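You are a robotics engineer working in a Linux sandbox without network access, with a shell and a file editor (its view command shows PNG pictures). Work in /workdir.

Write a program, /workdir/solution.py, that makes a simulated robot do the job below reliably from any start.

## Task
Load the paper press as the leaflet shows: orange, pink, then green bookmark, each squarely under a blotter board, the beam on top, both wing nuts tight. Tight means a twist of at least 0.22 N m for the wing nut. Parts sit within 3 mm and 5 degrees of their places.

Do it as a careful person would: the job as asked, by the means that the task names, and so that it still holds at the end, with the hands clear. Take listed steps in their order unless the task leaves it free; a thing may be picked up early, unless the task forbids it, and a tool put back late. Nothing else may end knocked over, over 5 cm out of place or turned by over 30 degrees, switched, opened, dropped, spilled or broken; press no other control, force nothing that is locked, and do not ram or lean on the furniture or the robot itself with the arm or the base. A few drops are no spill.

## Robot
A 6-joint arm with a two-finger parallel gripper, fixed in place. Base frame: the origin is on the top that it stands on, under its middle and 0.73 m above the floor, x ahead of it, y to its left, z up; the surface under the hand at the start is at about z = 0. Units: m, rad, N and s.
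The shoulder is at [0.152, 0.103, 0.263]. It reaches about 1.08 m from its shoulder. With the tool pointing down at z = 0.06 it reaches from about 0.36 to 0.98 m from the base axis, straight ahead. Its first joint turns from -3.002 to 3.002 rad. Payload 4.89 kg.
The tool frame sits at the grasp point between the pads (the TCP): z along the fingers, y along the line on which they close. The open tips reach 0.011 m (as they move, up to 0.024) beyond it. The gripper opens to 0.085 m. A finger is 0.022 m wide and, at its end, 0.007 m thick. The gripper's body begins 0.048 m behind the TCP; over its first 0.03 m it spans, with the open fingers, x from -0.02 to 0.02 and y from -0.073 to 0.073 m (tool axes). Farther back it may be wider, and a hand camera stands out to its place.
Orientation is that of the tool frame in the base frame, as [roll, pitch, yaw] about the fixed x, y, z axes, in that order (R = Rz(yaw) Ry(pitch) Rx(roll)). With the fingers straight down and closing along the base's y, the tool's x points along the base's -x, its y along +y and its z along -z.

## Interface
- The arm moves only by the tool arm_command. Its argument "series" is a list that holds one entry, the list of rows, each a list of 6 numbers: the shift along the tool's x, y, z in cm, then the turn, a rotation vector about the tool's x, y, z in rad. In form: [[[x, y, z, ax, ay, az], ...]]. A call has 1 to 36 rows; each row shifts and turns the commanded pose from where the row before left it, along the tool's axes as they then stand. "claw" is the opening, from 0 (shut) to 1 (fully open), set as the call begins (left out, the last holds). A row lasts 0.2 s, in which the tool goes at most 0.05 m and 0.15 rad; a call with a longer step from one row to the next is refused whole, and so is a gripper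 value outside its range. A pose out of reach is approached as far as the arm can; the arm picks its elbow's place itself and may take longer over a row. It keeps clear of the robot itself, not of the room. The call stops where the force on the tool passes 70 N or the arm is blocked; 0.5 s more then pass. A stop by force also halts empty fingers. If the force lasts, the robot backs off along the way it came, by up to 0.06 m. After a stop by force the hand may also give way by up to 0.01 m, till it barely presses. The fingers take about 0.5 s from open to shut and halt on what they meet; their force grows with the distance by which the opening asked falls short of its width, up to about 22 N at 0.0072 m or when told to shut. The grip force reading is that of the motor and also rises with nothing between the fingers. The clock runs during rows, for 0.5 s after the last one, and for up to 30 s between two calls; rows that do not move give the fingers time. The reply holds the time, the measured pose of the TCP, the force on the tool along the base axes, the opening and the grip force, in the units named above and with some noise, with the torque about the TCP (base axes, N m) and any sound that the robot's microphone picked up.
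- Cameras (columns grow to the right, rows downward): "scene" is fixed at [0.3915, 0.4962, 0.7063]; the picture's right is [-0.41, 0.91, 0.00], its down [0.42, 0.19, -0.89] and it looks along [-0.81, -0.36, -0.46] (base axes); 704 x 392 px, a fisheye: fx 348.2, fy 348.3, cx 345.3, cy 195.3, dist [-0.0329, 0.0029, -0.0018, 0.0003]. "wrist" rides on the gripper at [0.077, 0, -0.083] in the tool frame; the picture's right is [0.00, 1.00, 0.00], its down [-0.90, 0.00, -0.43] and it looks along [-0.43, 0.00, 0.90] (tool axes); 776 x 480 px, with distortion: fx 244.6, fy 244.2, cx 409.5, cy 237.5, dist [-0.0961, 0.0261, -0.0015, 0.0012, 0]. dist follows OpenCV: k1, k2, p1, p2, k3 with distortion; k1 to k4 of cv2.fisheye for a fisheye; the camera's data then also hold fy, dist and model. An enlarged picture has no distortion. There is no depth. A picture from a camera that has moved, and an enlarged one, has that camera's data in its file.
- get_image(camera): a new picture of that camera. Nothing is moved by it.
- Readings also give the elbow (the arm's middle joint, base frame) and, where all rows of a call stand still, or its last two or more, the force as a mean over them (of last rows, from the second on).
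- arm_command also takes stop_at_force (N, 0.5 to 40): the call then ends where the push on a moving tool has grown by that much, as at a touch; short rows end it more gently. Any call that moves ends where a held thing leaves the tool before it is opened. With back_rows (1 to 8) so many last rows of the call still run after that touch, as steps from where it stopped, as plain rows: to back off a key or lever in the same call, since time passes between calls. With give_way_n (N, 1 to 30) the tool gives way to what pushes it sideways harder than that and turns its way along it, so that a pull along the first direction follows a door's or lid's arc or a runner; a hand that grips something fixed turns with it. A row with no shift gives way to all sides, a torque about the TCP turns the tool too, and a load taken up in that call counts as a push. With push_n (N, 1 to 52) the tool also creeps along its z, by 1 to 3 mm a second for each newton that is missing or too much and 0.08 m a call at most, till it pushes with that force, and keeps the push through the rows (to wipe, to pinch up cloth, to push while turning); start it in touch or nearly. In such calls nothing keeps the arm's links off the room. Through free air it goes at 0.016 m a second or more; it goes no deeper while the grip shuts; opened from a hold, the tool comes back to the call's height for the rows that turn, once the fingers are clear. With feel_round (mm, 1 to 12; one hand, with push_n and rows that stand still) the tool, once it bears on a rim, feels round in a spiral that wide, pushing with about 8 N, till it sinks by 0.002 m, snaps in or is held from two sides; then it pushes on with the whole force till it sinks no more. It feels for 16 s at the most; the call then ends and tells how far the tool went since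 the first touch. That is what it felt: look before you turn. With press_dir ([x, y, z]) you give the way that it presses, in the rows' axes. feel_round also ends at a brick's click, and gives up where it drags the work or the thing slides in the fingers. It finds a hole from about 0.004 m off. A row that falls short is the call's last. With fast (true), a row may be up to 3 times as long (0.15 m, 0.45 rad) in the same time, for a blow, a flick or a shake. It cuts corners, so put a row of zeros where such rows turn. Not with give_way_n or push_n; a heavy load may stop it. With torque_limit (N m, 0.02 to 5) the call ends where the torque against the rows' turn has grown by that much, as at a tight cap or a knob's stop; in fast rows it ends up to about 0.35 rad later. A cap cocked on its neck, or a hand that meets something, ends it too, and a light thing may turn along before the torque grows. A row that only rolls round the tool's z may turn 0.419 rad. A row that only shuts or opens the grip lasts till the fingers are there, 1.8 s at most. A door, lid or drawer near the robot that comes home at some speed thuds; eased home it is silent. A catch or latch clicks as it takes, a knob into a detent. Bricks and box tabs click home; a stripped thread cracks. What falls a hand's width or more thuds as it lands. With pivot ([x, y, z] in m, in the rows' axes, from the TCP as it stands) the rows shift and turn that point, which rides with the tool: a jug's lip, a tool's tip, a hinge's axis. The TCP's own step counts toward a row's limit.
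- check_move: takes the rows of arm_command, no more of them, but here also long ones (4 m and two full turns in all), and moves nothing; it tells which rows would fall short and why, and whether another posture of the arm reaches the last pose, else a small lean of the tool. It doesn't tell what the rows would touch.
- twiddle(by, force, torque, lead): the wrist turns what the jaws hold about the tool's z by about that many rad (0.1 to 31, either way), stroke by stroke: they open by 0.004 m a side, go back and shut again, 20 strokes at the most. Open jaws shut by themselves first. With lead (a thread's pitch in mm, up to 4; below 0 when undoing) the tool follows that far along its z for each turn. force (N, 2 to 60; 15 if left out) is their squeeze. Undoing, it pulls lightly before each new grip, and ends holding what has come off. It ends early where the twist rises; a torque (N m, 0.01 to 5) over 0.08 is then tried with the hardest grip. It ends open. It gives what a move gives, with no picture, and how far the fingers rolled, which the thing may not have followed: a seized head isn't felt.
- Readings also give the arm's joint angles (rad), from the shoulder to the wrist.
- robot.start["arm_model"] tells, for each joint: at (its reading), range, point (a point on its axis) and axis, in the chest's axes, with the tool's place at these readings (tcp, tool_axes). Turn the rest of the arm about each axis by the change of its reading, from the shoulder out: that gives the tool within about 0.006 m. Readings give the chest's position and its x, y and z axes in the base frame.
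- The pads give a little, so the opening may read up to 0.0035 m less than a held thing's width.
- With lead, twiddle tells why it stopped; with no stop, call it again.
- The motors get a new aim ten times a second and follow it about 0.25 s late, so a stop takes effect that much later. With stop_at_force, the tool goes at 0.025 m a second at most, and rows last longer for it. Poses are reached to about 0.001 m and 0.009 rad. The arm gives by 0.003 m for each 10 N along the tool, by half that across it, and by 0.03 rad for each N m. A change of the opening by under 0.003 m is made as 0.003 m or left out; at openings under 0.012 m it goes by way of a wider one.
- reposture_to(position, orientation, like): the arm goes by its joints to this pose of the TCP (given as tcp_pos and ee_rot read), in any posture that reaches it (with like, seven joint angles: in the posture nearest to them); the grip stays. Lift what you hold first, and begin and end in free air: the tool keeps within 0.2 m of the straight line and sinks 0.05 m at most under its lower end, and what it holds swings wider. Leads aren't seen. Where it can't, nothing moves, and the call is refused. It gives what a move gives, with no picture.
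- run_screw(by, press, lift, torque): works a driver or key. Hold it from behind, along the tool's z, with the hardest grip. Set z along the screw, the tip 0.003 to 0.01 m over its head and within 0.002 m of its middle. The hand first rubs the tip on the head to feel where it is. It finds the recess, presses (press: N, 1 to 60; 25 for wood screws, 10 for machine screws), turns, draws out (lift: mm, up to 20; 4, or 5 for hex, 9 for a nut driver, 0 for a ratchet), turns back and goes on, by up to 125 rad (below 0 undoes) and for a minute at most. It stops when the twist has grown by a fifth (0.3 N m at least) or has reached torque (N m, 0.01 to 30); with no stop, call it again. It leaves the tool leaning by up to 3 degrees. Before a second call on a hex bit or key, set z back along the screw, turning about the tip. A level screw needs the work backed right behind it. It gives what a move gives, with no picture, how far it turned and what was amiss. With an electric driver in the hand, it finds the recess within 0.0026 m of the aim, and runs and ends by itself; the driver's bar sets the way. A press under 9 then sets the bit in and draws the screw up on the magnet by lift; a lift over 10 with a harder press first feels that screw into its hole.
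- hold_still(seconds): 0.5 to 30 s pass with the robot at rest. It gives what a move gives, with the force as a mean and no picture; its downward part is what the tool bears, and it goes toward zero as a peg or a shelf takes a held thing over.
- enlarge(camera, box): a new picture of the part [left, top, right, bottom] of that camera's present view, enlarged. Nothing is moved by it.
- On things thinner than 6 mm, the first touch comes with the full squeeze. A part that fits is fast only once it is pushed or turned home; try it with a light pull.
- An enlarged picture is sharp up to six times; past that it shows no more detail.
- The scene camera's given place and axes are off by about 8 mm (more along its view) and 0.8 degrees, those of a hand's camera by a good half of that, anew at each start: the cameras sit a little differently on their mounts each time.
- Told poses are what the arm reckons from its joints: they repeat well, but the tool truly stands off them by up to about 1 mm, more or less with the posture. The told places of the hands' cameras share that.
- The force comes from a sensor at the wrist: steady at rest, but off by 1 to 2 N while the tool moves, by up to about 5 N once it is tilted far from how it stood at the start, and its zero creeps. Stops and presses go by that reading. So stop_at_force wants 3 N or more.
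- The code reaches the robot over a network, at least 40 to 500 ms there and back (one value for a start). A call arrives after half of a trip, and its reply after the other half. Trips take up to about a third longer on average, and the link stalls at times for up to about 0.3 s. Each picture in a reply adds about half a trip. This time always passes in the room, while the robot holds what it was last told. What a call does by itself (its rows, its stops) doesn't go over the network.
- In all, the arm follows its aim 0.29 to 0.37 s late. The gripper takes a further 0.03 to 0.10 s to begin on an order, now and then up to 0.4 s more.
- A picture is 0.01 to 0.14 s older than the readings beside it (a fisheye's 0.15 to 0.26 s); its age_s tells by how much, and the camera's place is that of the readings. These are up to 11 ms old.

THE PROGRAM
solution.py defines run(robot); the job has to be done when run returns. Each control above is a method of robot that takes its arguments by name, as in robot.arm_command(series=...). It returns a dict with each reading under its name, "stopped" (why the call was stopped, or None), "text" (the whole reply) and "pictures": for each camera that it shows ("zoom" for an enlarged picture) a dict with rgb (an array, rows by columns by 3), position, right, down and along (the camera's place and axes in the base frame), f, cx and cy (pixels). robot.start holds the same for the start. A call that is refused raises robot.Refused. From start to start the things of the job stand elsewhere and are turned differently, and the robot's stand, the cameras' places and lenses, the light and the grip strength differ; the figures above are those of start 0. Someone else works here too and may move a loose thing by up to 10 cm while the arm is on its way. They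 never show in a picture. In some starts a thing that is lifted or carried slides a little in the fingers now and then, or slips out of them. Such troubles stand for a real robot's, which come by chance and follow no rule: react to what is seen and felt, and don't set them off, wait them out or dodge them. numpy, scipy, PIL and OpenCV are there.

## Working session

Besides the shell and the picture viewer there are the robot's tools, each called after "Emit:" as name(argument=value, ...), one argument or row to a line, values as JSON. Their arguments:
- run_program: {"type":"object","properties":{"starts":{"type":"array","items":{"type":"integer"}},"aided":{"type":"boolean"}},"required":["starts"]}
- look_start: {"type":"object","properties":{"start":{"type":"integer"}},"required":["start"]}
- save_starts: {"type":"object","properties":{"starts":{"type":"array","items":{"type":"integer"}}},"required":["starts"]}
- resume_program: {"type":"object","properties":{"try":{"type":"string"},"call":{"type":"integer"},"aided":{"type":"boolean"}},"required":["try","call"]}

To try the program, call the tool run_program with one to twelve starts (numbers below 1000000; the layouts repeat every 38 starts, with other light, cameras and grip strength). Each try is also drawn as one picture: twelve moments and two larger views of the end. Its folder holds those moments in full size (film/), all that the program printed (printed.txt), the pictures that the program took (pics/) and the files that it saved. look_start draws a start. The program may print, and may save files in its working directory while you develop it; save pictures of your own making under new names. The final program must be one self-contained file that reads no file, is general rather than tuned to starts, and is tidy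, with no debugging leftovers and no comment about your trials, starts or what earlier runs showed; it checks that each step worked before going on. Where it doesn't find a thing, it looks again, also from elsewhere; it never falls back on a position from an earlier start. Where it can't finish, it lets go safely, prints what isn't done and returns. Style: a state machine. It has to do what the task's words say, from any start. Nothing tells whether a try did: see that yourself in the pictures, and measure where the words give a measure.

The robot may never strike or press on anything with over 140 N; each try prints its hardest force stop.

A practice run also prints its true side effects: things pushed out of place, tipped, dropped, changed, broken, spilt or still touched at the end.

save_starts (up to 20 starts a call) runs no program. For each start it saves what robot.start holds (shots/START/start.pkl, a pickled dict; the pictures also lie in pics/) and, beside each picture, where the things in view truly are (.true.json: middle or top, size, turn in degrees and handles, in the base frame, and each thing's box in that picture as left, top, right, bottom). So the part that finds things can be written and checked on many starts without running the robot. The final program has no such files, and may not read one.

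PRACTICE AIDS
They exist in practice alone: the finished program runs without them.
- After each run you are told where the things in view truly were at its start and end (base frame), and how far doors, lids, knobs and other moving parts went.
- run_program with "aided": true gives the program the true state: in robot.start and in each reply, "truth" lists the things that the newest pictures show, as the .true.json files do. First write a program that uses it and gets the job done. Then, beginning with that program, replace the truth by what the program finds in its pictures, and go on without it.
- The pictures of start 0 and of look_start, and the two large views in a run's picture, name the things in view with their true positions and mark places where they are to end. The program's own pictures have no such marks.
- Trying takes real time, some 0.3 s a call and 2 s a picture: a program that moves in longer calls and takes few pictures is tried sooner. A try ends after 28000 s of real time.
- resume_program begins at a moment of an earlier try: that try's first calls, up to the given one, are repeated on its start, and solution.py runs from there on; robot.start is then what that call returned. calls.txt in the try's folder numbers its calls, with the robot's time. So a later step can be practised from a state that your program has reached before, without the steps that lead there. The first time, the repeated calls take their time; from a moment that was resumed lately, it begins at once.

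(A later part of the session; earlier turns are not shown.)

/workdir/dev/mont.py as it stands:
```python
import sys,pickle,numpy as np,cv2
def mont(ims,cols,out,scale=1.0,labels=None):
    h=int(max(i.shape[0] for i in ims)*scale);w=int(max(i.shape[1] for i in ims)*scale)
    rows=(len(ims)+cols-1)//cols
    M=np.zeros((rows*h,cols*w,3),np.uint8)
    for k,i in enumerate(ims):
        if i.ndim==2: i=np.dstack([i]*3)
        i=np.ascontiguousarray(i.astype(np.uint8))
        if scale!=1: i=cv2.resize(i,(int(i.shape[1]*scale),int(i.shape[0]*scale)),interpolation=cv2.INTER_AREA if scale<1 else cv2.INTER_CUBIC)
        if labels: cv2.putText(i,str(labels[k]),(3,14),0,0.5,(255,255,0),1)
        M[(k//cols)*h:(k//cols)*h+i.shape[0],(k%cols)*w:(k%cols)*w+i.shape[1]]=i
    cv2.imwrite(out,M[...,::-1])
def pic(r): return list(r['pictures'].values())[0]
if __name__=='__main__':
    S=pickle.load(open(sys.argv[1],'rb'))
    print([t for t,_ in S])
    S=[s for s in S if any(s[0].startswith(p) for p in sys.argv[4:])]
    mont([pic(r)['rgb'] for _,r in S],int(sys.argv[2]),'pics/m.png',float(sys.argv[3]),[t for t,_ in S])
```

Emit:
run_program(
  starts=[3,6,12,13,14,19,22,23,25,31,32,37],
  aided=true,
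)

```text
start 3: the program ran to its end; ended at 39 s after 26 calls; force stops 0; side effects: none; picture: runs/008_start3/film.png
truly, at the start (base frame, m): press base middle [0.246, -0.53, 0.046], turned -87.0 degrees; orange bookmark middle [0.296, -0.27, 0.017], turned -77.0 degrees; blotter board middle [0.227, -0.846, 0.02], turned -79.0 degrees; pink bookmark middle [0.376, -0.251, 0.017], turned -77.0 degrees; blotter board middle [0.308, -0.831, 0.02], turned -79.0 degrees; green bookmark middle [0.216, -0.289, 0.017], turned -77.0 degrees; blotter board middle [0.388, -0.816, 0.02], turned -79.0 degrees; press beam middle [0.415, -0.53, 0.017], turned -90.0 degrees; wing nut middle [0.351, -0.439, 0.017], turned 69.0 degrees; wing nut middle [0.131, -0.556, 0.009], turned 4.0 degrees; blotter rest middle [0.308, -0.831, 0.008], turned -79.0 degrees; beam rest middle [0.385, -0.53, 0.008], turned -90.0 degrees
truly, at the end (base frame, m): press base middle [0.246, -0.53, 0.046], turned -87.0 degrees; orange bookmark middle [0.296, -0.27, 0.017], turned -77.0 degrees; blotter board middle [0.227, -0.846, 0.02], turned -79.0 degrees; pink bookmark middle [0.376, -0.251, 0.017], turned -77.0 degrees; blotter board middle [0.308, -0.831, 0.02], turned -79.0 degrees; green bookmark middle [0.216, -0.289, 0.017], turned -77.0 degrees; blotter board middle [0.388, -0.816, 0.02], turned -79.0 degrees; press beam middle [0.415, -0.53, 0.017], turned -90.0 degrees; wing nut middle [0.351, -0.439, 0.017], turned 69.0 degrees; wing nut middle [0.131, -0.556, 0.009], turned 4.0 degrees; beam rest middle [0.385, -0.53, 0.008], turned -90.0 degrees; bookmark rest middle [0.296, -0.27, 0.008], turned -77.0 degrees; blotter rest middle [0.308, -0.831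, 0.008], turned -79.0 degrees; press leaflet middle [0.565, -0.509, 0.133], turned -91.0 degrees

start 6: the program ran to its end; ended at 38 s after 26 calls; force stops 0; side effects: none; picture: runs/008_start6/film.png
truly, at the start (base frame, m): press base middle [0.245, -0.48, 0.046], turned -90.0 degrees; orange bookmark middle [0.319, -0.24, 0.017], turned -98.0 degrees; blotter board middle [0.241, -0.762, 0.02], turned -92.0 degrees; pink bookmark middle [0.4, -0.251, 0.017], turned -98.0 degrees; blotter board middle [0.323, -0.765, 0.02], turned -92.0 degrees; green bookmark middle [0.238, -0.229, 0.017], turned -98.0 degrees; blotter board middle [0.405, -0.768, 0.02], turned -92.0 degrees; press beam middle [0.415, -0.48, 0.017], turned -90.0 degrees; wing nut middle [0.119, -0.385, 0.009], turned 102.0 degrees; wing nut middle [0.34, -0.585, 0.017], turned 150.0 degrees
truly, at the end (base frame, m): press base middle [0.245, -0.48, 0.046], turned -90.0 degrees; blotter board middle [0.241, -0.762, 0.02], turned -92.0 degrees; blotter board middle [0.323, -0.765, 0.02], turned -92.0 degrees; green bookmark middle [0.238, -0.229, 0.017], turned -98.0 degrees; blotter board middle [0.405, -0.768, 0.02], turned -92.0 degrees; press beam middle [0.415, -0.48, 0.017], turned -90.0 degrees; wing nut middle [0.119, -0.385, 0.009], turned 102.0 degrees; wing nut middle [0.34, -0.585, 0.017], turned 150.0 degrees; beam rest middle [0.385, -0.48, 0.008], turned -90.0 degrees; blotter rest middle [0.323, -0.765, 0.008], turned -92.0 degrees; press leaflet middle [0.571, -0.458, 0.133], turned -92.0 degrees; bookmark rest middle [0.319, -0.24, 0.008], turned -98.0 degrees

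start 12: the program ran to its end; ended at 36 s after 26 calls; force stops 0; side effects: none; picture: runs/008_start12/film.png
truly, at the start (base frame, m): press base middle [0.245, -0.43, 0.046], turned -90.0 degrees; orange bookmark middle [0.29, -0.186, 0.017], turned -86.0 degrees; blotter board middle [0.245, -0.715, 0.02], turned -89.0 degrees; pink bookmark middle [0.372, -0.181, 0.017], turned -86.0 degrees; blotter board middle [0.327, -0.714, 0.02], turned -89.0 degrees; green bookmark middle [0.208, -0.191, 0.017], turned -86.0 degrees; blotter board middle [0.409, -0.713, 0.02], turned -89.0 degrees; press beam middle [0.415, -0.43, 0.017], turned -90.0 degrees; wing nut middle [0.113, -0.503, 0.009], turned 173.0 degrees; wing nut middle [0.337, -0.57, 0.011], turned -174.0 degrees; press leaflet middle [0.565, -0.413, 0.133], turned -90.0 degrees; bookmark rest middle [0.29, -0.186, 0.008], turned -86.0 degrees; beam rest middle [0.385, -0.43, 0.008], turned -90.0 degrees
truly, at the end (base frame, m): press base middle [0.245, -0.43, 0.046], turned -90.0 degrees; orange bookmark middle [0.29, -0.186, 0.017], turned -86.0 degrees; blotter board middle [0.245, -0.715, 0.02], turned -89.0 degrees; pink bookmark middle [0.372, -0.181, 0.017], turned -86.0 degrees; blotter board middle [0.327, -0.714, 0.02], turned -89.0 degrees; green bookmark middle [0.208, -0.191, 0.017], turned -86.0 degrees; blotter board middle [0.409, -0.713, 0.02], turned -89.0 degrees; press beam middle [0.415, -0.43, 0.017], turned -90.0 degrees; wing nut middle [0.113, -0.503, 0.009], turned 173.0 degrees; wing nut middle [0.337, -0.57, 0.011], turned -174.0 degrees; beam rest middle [0.385, -0.43, 0.008], turned -90.0 degrees; blotter rest middle [0.327, -0.714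, 0.008], turned -89.0 degrees; press leaflet middle [0.565, -0.413, 0.133], turned -90.0 degrees; bookmark rest middle [0.29, -0.186, 0.008], turned -86.0 degrees

start 13: the program ran to its end; ended at 44 s after 26 calls; force stops 0; side effects: none; picture: runs/008_start13/film.png
truly, at the start (base frame, m): press base middle [0.249, -0.483, 0.046], turned -91.0 degrees; orange bookmark middle [0.302, -0.22, 0.017], turned -85.0 degrees; blotter board middle [0.239, -0.741, 0.02], turned -89.0 degrees; pink bookmark middle [0.383, -0.213, 0.017], turned -85.0 degrees; blotter board middle [0.321, -0.739, 0.02], turned -89.0 degrees; green bookmark middle [0.22, -0.227, 0.017], turned -85.0 degrees; blotter board middle [0.403, -0.737, 0.02], turned -89.0 degrees; press beam middle [0.416, -0.467, 0.017], turned -92.0 degrees; wing nut middle [0.355, -0.464, 0.017], turned -107.0 degrees; wing nut middle [0.347, -0.541, 0.017], turned 91.0 degrees; press leaflet middle [0.566, -0.497, 0.133], turned -92.0 degrees; bookmark rest middle [0.302, -0.22, 0.008], turned -85.0 degrees; beam rest middle [0.386, -0.466, 0.008], turned -92.0 degrees
truly, at the end (base frame, m): press base middle [0.249, -0.483, 0.046], turned -91.0 degrees; orange bookmark middle [0.302, -0.22, 0.017], turned -85.0 degrees; blotter board middle [0.239, -0.741, 0.02], turned -89.0 degrees; pink bookmark middle [0.383, -0.213, 0.017], turned -85.0 degrees; blotter board middle [0.321, -0.739, 0.02], turned -89.0 degrees; blotter board middle [0.403, -0.737, 0.02], turned -89.0 degrees; press beam middle [0.416, -0.467, 0.017], turned -92.0 degrees; wing nut middle [0.355, -0.464, 0.017], turned -107.0 degrees; wing nut middle [0.347, -0.541, 0.017], turned 91.0 degrees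; beam rest middle [0.386, -0.466, 0.008], turned -92.0 degrees; press leaflet middle [0.566, -0.497, 0.133], turned -92.0 degrees; blotter rest middle [0.321, -0.739, 0.008], turned -89.0 degrees; bookmark rest middle [0.302, -0.22, 0.008], turned -85.0 degrees

start 14: the program ran to its end; ended at 35 s after 26 calls; force stops 0; side effects: none; picture: runs/008_start14/film.png
truly, at the start (base frame, m): press base middle [0.245, -0.598, 0.046], turned -89.0 degrees; orange bookmark middle [0.309, -0.336, 0.017], turned -94.0 degrees; blotter board middle [0.212, -0.873, 0.02], turned -95.0 degrees; pink bookmark middle [0.39, -0.342, 0.017], turned -94.0 degrees; blotter board middle [0.294, -0.88, 0.02], turned -95.0 degrees; green bookmark middle [0.227, -0.33, 0.017], turned -94.0 degrees; blotter board middle [0.375, -0.886, 0.02], turned -95.0 degrees; press beam middle [0.415, -0.58, 0.017], turned -90.0 degrees; wing nut middle [0.352, -0.552, 0.017], turned 70.0 degrees; wing nut middle [0.357, -0.63, 0.019], turned -90.0 degrees; bookmark rest middle [0.309, -0.336, 0.008], turned -94.0 degrees; press leaflet middle [0.564, -0.57, 0.133], turned -92.0 degrees; orange t-shirt middle [0.301, 0.003, 0.036], its own corners (two of the hem, then the upper outer ends) [[0.305, -0.076, 0.005], [0.297, -0.004, 0.005], [0.399, 0.052, 0.005], [0.224, -0.052, 0.005]], the middle of its top edge [0.324, 0.087, 0.009], 21% lying open; shirt basket middle [0.31, 0.0, 0.043], turned 0.0 degrees; beam rest middle [0.385, -0.58, 0.008], turned -90.0 degrees
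truly, at the end (base frame, m): press base middle [0.245, -0.598, 0.046], turned -89.0 degrees; blotter board middle [0.212, -0.873, 0.02], turned -95.0 degrees; pink bookmark middle [0.39, -0.342, 0.017], turned -94.0 degrees; blotter board middle [0.294, -0.88, 0.02], turned -95.0 degrees; blotter board middle [0.375, -0.886, 0.02], turned -95.0 degrees; press beam middle [0.415, -0.58, 0.017], turned -90.0 degrees; wing nut middle [0.352, -0.552, 0.017], turned 70.0 degrees; wing nut middle [0.357, -0.63, 0.019], turned -90.0 degrees; beam rest middle [0.385, -0.58, 0.008], turned -90.0 degrees; press leaflet middle [0.564, -0.57, 0.133], turned -92.0 degrees; bookmark rest middle [0.309, -0.336, 0.008], turned -94.0 degrees; blotter rest middle [0.294, -0.88, 0.008], turned -95.0 degrees

start 19: the program ran to its end; ended at 37 s after 26 calls; force stops 0; side effects: none; picture: runs/008_start19/film.png
truly, at the start (base frame, m): press base middle [0.245, -0.53, 0.046], turned -90.0 degrees; orange bookmark middle [0.297, -0.274, 0.017], turned -99.0 degrees; blotter board middle [0.234, -0.825, 0.02], turned -93.0 degrees; pink bookmark middle [0.378, -0.287, 0.017], turned -99.0 degrees; blotter board middle [0.316, -0.829, 0.02], turned -93.0 degrees; green bookmark middle [0.216, -0.261, 0.017], turned -99.0 degrees; blotter board middle [0.398, -0.833, 0.02], turned -93.0 degrees; press beam middle [0.415, -0.53, 0.017], turned -90.0 degrees; wing nut middle [0.34, -0.396, 0.011], turned -19.0 degrees; wing nut middle [0.358, -0.557, 0.017], turned 69.0 degrees; beam rest middle [0.385, -0.53, 0.008], turned -90.0 degrees; press leaflet middle [0.564, -0.547, 0.133], turned -89.0 degrees; bookmark rest middle [0.297, -0.274, 0.008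], turned -99.0 degrees
truly, at the end (base frame, m): press base middle [0.245, -0.53, 0.046], turned -90.0 degrees; orange bookmark middle [0.297, -0.274, 0.017], turned -99.0 degrees; blotter board middle [0.234, -0.825, 0.02], turned -93.0 degrees; pink bookmark middle [0.378, -0.287, 0.017], turned -99.0 degrees; blotter board middle [0.316, -0.829, 0.02], turned -93.0 degrees; green bookmark middle [0.216, -0.261, 0.017], turned -99.0 degrees; blotter board middle [0.398, -0.833, 0.02], turned -93.0 degrees; press beam middle [0.415, -0.53, 0.017], turned -90.0 degrees; wing nut middle [0.34, -0.396, 0.011], turned -19.0 degrees; wing nut middle [0.358, -0.557, 0.017], turned 69.0 degrees; beam rest middle [0.385, -0.53, 0.008], turned -90.0 degrees; press leaflet middle [0.564, -0.547, 0.133], turned -89.0 degrees; bookmark rest middle [0.297, -0.274, 0.008], turned -99.0 degrees; blotter rest middle [0.316, -0.829, 0.008], turned -93.0 degrees

start 22: the program ran to its end; ended at 38 s after 26 calls; force stops 0; side effects: none; picture: runs/008_start22/film.png
truly, at the start (base frame, m): press base middle [0.245, -0.48, 0.046], turned -90.0 degrees; orange bookmark middle [0.297, -0.221, 0.017], turned -97.0 degrees; blotter board middle [0.242, -0.771, 0.02], turned -87.0 degrees; pink bookmark middle [0.379, -0.231, 0.017], turned -97.0 degrees; blotter board middle [0.324, -0.766, 0.02], turned -87.0 degrees; green bookmark middle [0.216, -0.212, 0.017], turned -97.0 degrees; blotter board middle [0.405, -0.761, 0.02], turned -87.0 degrees; press beam middle [0.415, -0.48, 0.017], turned -90.0 degrees; wing nut middle [0.335, -0.368, 0.017], turned 121.0 degrees; wing nut middle [0.005, -0.611, 0.009], turned -46.0 degrees; press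 leaflet middle [0.572, -0.453, 0.133], turned -90.0 degrees; bookmark rest middle [0.297, -0.221, 0.008], turned -97.0 degrees; beam rest middle [0.385, -0.48, 0.008], turned -90.0 degrees
truly, at the end (base frame, m): press base middle [0.245, -0.48, 0.046], turned -90.0 degrees; orange bookmark middle [0.297, -0.221, 0.017], turned -97.0 degrees; blotter board middle [0.242, -0.771, 0.02], turned -87.0 degrees; pink bookmark middle [0.379, -0.231, 0.017], turned -97.0 degrees; blotter board middle [0.324, -0.766, 0.02], turned -87.0 degrees; green bookmark middle [0.216, -0.212, 0.017], turned -97.0 degrees; blotter board middle [0.405, -0.761, 0.02], turned -87.0 degrees; press beam middle [0.415, -0.48, 0.017], turned -90.0 degrees; wing nut middle [0.335, -0.368, 0.017], turned 121.0 degrees; wing nut middle [0.005, -0.611, 0.009], turned -46.0 degrees; blotter rest middle [0.324, -0.766, 0.008], turned -87.0 degrees; beam rest middle [0.385, -0.48, 0.008], turned -90.0 degrees

start 23: the program ran to its end; ended at 31 s after 26 calls; force stops 0; side effects: none; picture: runs/008_start23/film.png
truly, at the start (base frame, m): press base middle [0.245, -0.53, 0.046], turned -90.0 degrees; orange bookmark middle [0.319, -0.275, 0.017], turned -85.0 degrees; blotter board middle [0.22, -0.831, 0.02], turned -88.0 degrees; pink bookmark middle [0.401, -0.268, 0.017], turned -85.0 degrees; blotter board middle [0.302, -0.827, 0.02], turned -88.0 degrees; green bookmark middle [0.237, -0.282, 0.017], turned -85.0 degrees; blotter board middle [0.384, -0.824, 0.02], turned -88.0 degrees; press beam middle [0.416, -0.555, 0.017], turned -88.0 degrees; wing nut middle [0.343, -0.626, 0.017], turned 80.0 degrees; wing nut middle [0.328, -0.414,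 0.009], turned -26.0 degrees; bookmark rest middle [0.319, -0.275, 0.008], turned -85.0 degrees; beam rest middle [0.386, -0.556, 0.008], turned -88.0 degrees
truly, at the end (base frame, m): press base middle [0.245, -0.53, 0.046], turned -90.0 degrees; orange bookmark middle [0.319, -0.275, 0.017], turned -85.0 degrees; blotter board middle [0.22, -0.831, 0.02], turned -88.0 degrees; pink bookmark middle [0.401, -0.268, 0.017], turned -85.0 degrees; blotter board middle [0.302, -0.827, 0.02], turned -88.0 degrees; green bookmark middle [0.237, -0.282, 0.017], turned -85.0 degrees; blotter board middle [0.384, -0.824, 0.02], turned -88.0 degrees; press beam middle [0.416, -0.555, 0.017], turned -88.0 degrees; wing nut middle [0.343, -0.626, 0.017], turned 80.0 degrees; wing nut middle [0.328, -0.414, 0.009], turned -26.0 degrees; bookmark rest middle [0.319, -0.275, 0.008], turned -85.0 degrees; beam rest middle [0.386, -0.556, 0.008], turned -88.0 degrees; press leaflet middle [0.568, -0.535, 0.133], turned -88.0 degrees; shirt basket middle [0.31, 0.05, 0.043], turned 0.0 degrees

start 25: the program ran to its end; ended at 44 s after 26 calls; force stops 0; side effects: none; picture: runs/008_start25/film.png
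truly, at the start (base frame, m): press base middle [0.25, -0.553, 0.046], turned -95.0 degrees; orange bookmark middle [0.298, -0.286, 0.017], turned -88.0 degrees; blotter board middle [0.208, -0.815, 0.02], turned -91.0 degrees; pink bookmark middle [0.38, -0.283, 0.017], turned -88.0 degrees; blotter board middle [0.29, -0.817, 0.02], turned -91.0 degrees; green bookmark middle [0.216, -0.289, 0.017], turned -88.0 degrees; blotter board middle [0.372, -0.819, 0.02], turned -91.0 degrees; press beam middle [0.415, -0.53, 0.017], turned -90.0 degrees; wing nut middle [0.367, -0.4, 0.009], turned 86.0 degrees; wing nut middle [0.337, -0.488, 0.017], turned 72.0 degrees
truly, at the end (base frame, m): press base middle [0.25, -0.553, 0.046], turned -95.0 degrees; orange bookmark middle [0.298, -0.286, 0.017], turned -88.0 degrees; blotter board middle [0.208, -0.815, 0.02], turned -91.0 degrees; pink bookmark middle [0.38, -0.283, 0.017], turned -88.0 degrees; blotter board middle [0.29, -0.817, 0.02], turned -91.0 degrees; green bookmark middle [0.216, -0.289, 0.017], turned -88.0 degrees; blotter board middle [0.372, -0.819, 0.02], turned -91.0 degrees; press beam middle [0.415, -0.53, 0.017], turned -90.0 degrees; wing nut middle [0.367, -0.4, 0.009], turned 86.0 degrees; wing nut middle [0.337, -0.488, 0.017], turned 72.0 degrees; beam rest middle [0.385, -0.53, 0.008], turned -90.0 degrees; bookmark rest middle [0.298, -0.286, 0.008], turned -88.0 degrees; press leaflet middle [0.556, -0.536, 0.133], turned -90.0 degrees; blotter rest middle [0.29, -0.817, 0.008], turned -91.0 degrees

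start 31: the program ran to its end; ended at 33 s after 26 calls; force stops 0; side effects: none; picture: runs/008_start31/film.png
truly, at the start (base frame, m): press base middle [0.24, -0.482, 0.046], turned -93.0 degrees; orange bookmark middle [0.32, -0.232, 0.017], turned -91.0 degrees; blotter board middle [0.222, -0.791, 0.02], turned -82.0 degrees; pink bookmark middle [0.402, -0.234, 0.017], turned -91.0 degrees; blotter board middle [0.303, -0.779, 0.02], turned -82.0 degrees; green bookmark middle [0.239, -0.23, 0.017], turned -91.0 degrees; blotter board middle [0.384, -0.768, 0.02], turned -82.0 degrees; press beam middle [0.415, -0.48, 0.017], turned -90.0 degrees; wing nut middle [0.329, -0.622, 0.009], turned 167.0 degrees; wing nut middle [0.346, -0.377, 0.017], turned -165.0 degrees; beam rest middle [0.385, -0.48, 0.008], turned -90.0 degrees
truly, at the end (base frame, m): press base middle [0.24, -0.482, 0.046], turned -93.0 degrees; orange bookmark middle [0.32, -0.232, 0.017], turned -91.0 degrees; blotter board middle [0.222, -0.791, 0.02], turned -82.0 degrees; pink bookmark middle [0.402, -0.234, 0.017], turned -91.0 degrees; blotter board middle [0.303, -0.779, 0.02], turned -82.0 degrees; green bookmark middle [0.239, -0.23, 0.017], turned -91.0 degrees; blotter board middle [0.384, -0.768, 0.02], turned -82.0 degrees; press beam middle [0.415, -0.48, 0.017], turned -90.0 degrees; wing nut middle [0.329, -0.622, 0.009], turned 167.0 degrees; wing nut middle [0.346, -0.377, 0.017], turned -165.0 degrees; bookmark rest middle [0.32, -0.232, 0.008], turned -91.0 degrees; beam rest middle [0.385, -0.48, 0.008], turned -90.0 degrees; press leaflet middle [0.571, -0.477, 0.133], turned -89.0 degrees

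start 32: the program ran to its end; ended at 37 s after 26 calls; force stops 0; side effects: none; picture: runs/008_start32/film.png
truly, at the start (base frame, m): press base middle [0.245, -0.58, 0.046], turned -90.0 degrees; orange bookmark middle [0.324, -0.321, 0.017], turned -103.0 degrees; blotter board middle [0.235, -0.866, 0.02], turned -91.0 degrees; pink bookmark middle [0.404, -0.339, 0.017], turned -103.0 degrees; blotter board middle [0.317, -0.867, 0.02], turned -91.0 degrees; green bookmark middle [0.244, -0.303, 0.017], turned -103.0 degrees; blotter board middle [0.399, -0.869, 0.02], turned -91.0 degrees; press beam middle [0.416, -0.601, 0.017], turned -97.0 degrees; wing nut middle [0.141, -0.697, 0.009], turned 119.0 degrees; wing nut middle [0.329, -0.71, 0.017], turned 93.0 degrees; bookmark rest middle [0.324, -0.321, 0.008], turned -103.0 degrees; beam rest middle [0.386, -0.597, 0.008], turned -97.0 degrees; press leaflet middle [0.57, -0.55, 0.133], turned -90.0 degrees; orange t-shirt middle [0.301, 0.003, 0.036], its own corners (two of the hem, then the upper outer ends) [[0.305, -0.076, 0.005], [0.297, -0.004, 0.005], [0.399, 0.052, 0.005], [0.224, -0.052, 0.005]], the middle of its top edge [0.324, 0.087, 0.009], 21% lying open; shirt basket middle [0.31, 0.0, 0.043], turned 0.0 degrees
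truly, at the end (base frame, m): press base middle [0.245, -0.58, 0.046], turned -90.0 degrees; orange bookmark middle [0.324, -0.321, 0.017], turned -103.0 degrees; blotter board middle [0.235, -0.866, 0.02], turned -91.0 degrees; pink bookmark middle [0.404, -0.339, 0.017], turned -103.0 degrees; blotter board middle [0.317, -0.867, 0.02], turned -91.0 degrees; green bookmark middle [0.244, -0.303, 0.017], turned -103.0 degrees; blotter board middle [0.399, -0.869, 0.02], turned -91.0 degrees; press beam middle [0.416, -0.601, 0.017], turned -97.0 degrees; wing nut middle [0.141, -0.697, 0.009], turned 119.0 degrees; wing nut middle [0.329, -0.71, 0.017], turned 93.0 degrees; beam rest middle [0.386, -0.597, 0.008], turned -97.0 degrees; blotter rest middle [0.317, -0.867, 0.008], turned -91.0 degrees; press leaflet middle [0.57, -0.55, 0.133], turned -90.0 degrees; bookmark rest middle [0.324, -0.321, 0.008], turned -103.0 degrees

start 37: the program ran to its end; ended at 44 s after 26 calls; force stops 0; side effects: none; picture: runs/008_start37/film.png
truly, at the start (base frame, m): press base middle [0.258, -0.431, 0.046], turned -87.0 degrees; orange bookmark middle [0.291, -0.189, 0.017], turned -83.0 degrees; blotter board middle [0.241, -0.725, 0.02], turned -96.0 degrees; pink bookmark middle [0.373, -0.179, 0.017], turned -83.0 degrees; blotter board middle [0.323, -0.734, 0.02], turned -96.0 degrees; green bookmark middle [0.21, -0.199, 0.017], turned -83.0 degrees; blotter board middle [0.404, -0.743, 0.02], turned -96.0 degrees; press beam middle [0.415, -0.43, 0.017], turned -90.0 degrees; wing nut middle [0.357, -0.38, 0.019], turned -90.0 degrees; wing nut middle [0.104, -0.558, 0.009], turned 17.0 degrees; beam rest middle [0.385,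 -0.43, 0.008], turned -90.0 degrees; press leaflet middle [0.575, -0.418, 0.133], turned -89.0 degrees; bookmark rest middle [0.291, -0.189, 0.008], turned -83.0 degrees
truly, at the end (base frame, m): press base middle [0.258, -0.431, 0.046], turned -87.0 degrees; blotter board middle [0.241, -0.725, 0.02], turned -96.0 degrees; blotter board middle [0.323, -0.734, 0.02], turned -96.0 degrees; blotter board middle [0.404, -0.743, 0.02], turned -96.0 degrees; press beam middle [0.415, -0.43, 0.017], turned -90.0 degrees; wing nut middle [0.357, -0.38, 0.019], turned -90.0 degrees; wing nut middle [0.104, -0.558, 0.009], turned 17.0 degrees; beam rest middle [0.385, -0.43, 0.008], turned -90.0 degrees; blotter rest middle [0.323, -0.734, 0.008], turned -96.0 degrees
```

```bash
cd /workdir; python3 - <<'E'
import sys,pickle,glob; sys.path.insert(0,'dev')
from mont import *
ims=[];L=[];N=[];NL=[]
for f in sorted(glob.glob('runs/008*/shots.pkl')):
    S=pickle.load(open(f,'rb'));s=f.split('start')[1].split('/')[0]
    ims+=[pic(r)['rgb'] for t,r in S if t=='topC']; L+=[s]
    for t,r in S:
        if t=='nut': N.append(pic(r)['rgb'][40:440,188:588]); NL.append(s)
mont(ims,3,'pics/m.png',.7,L); mont(N,8,'pics/m1.png',.52,NL)
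E
```

```text
(no output)
```

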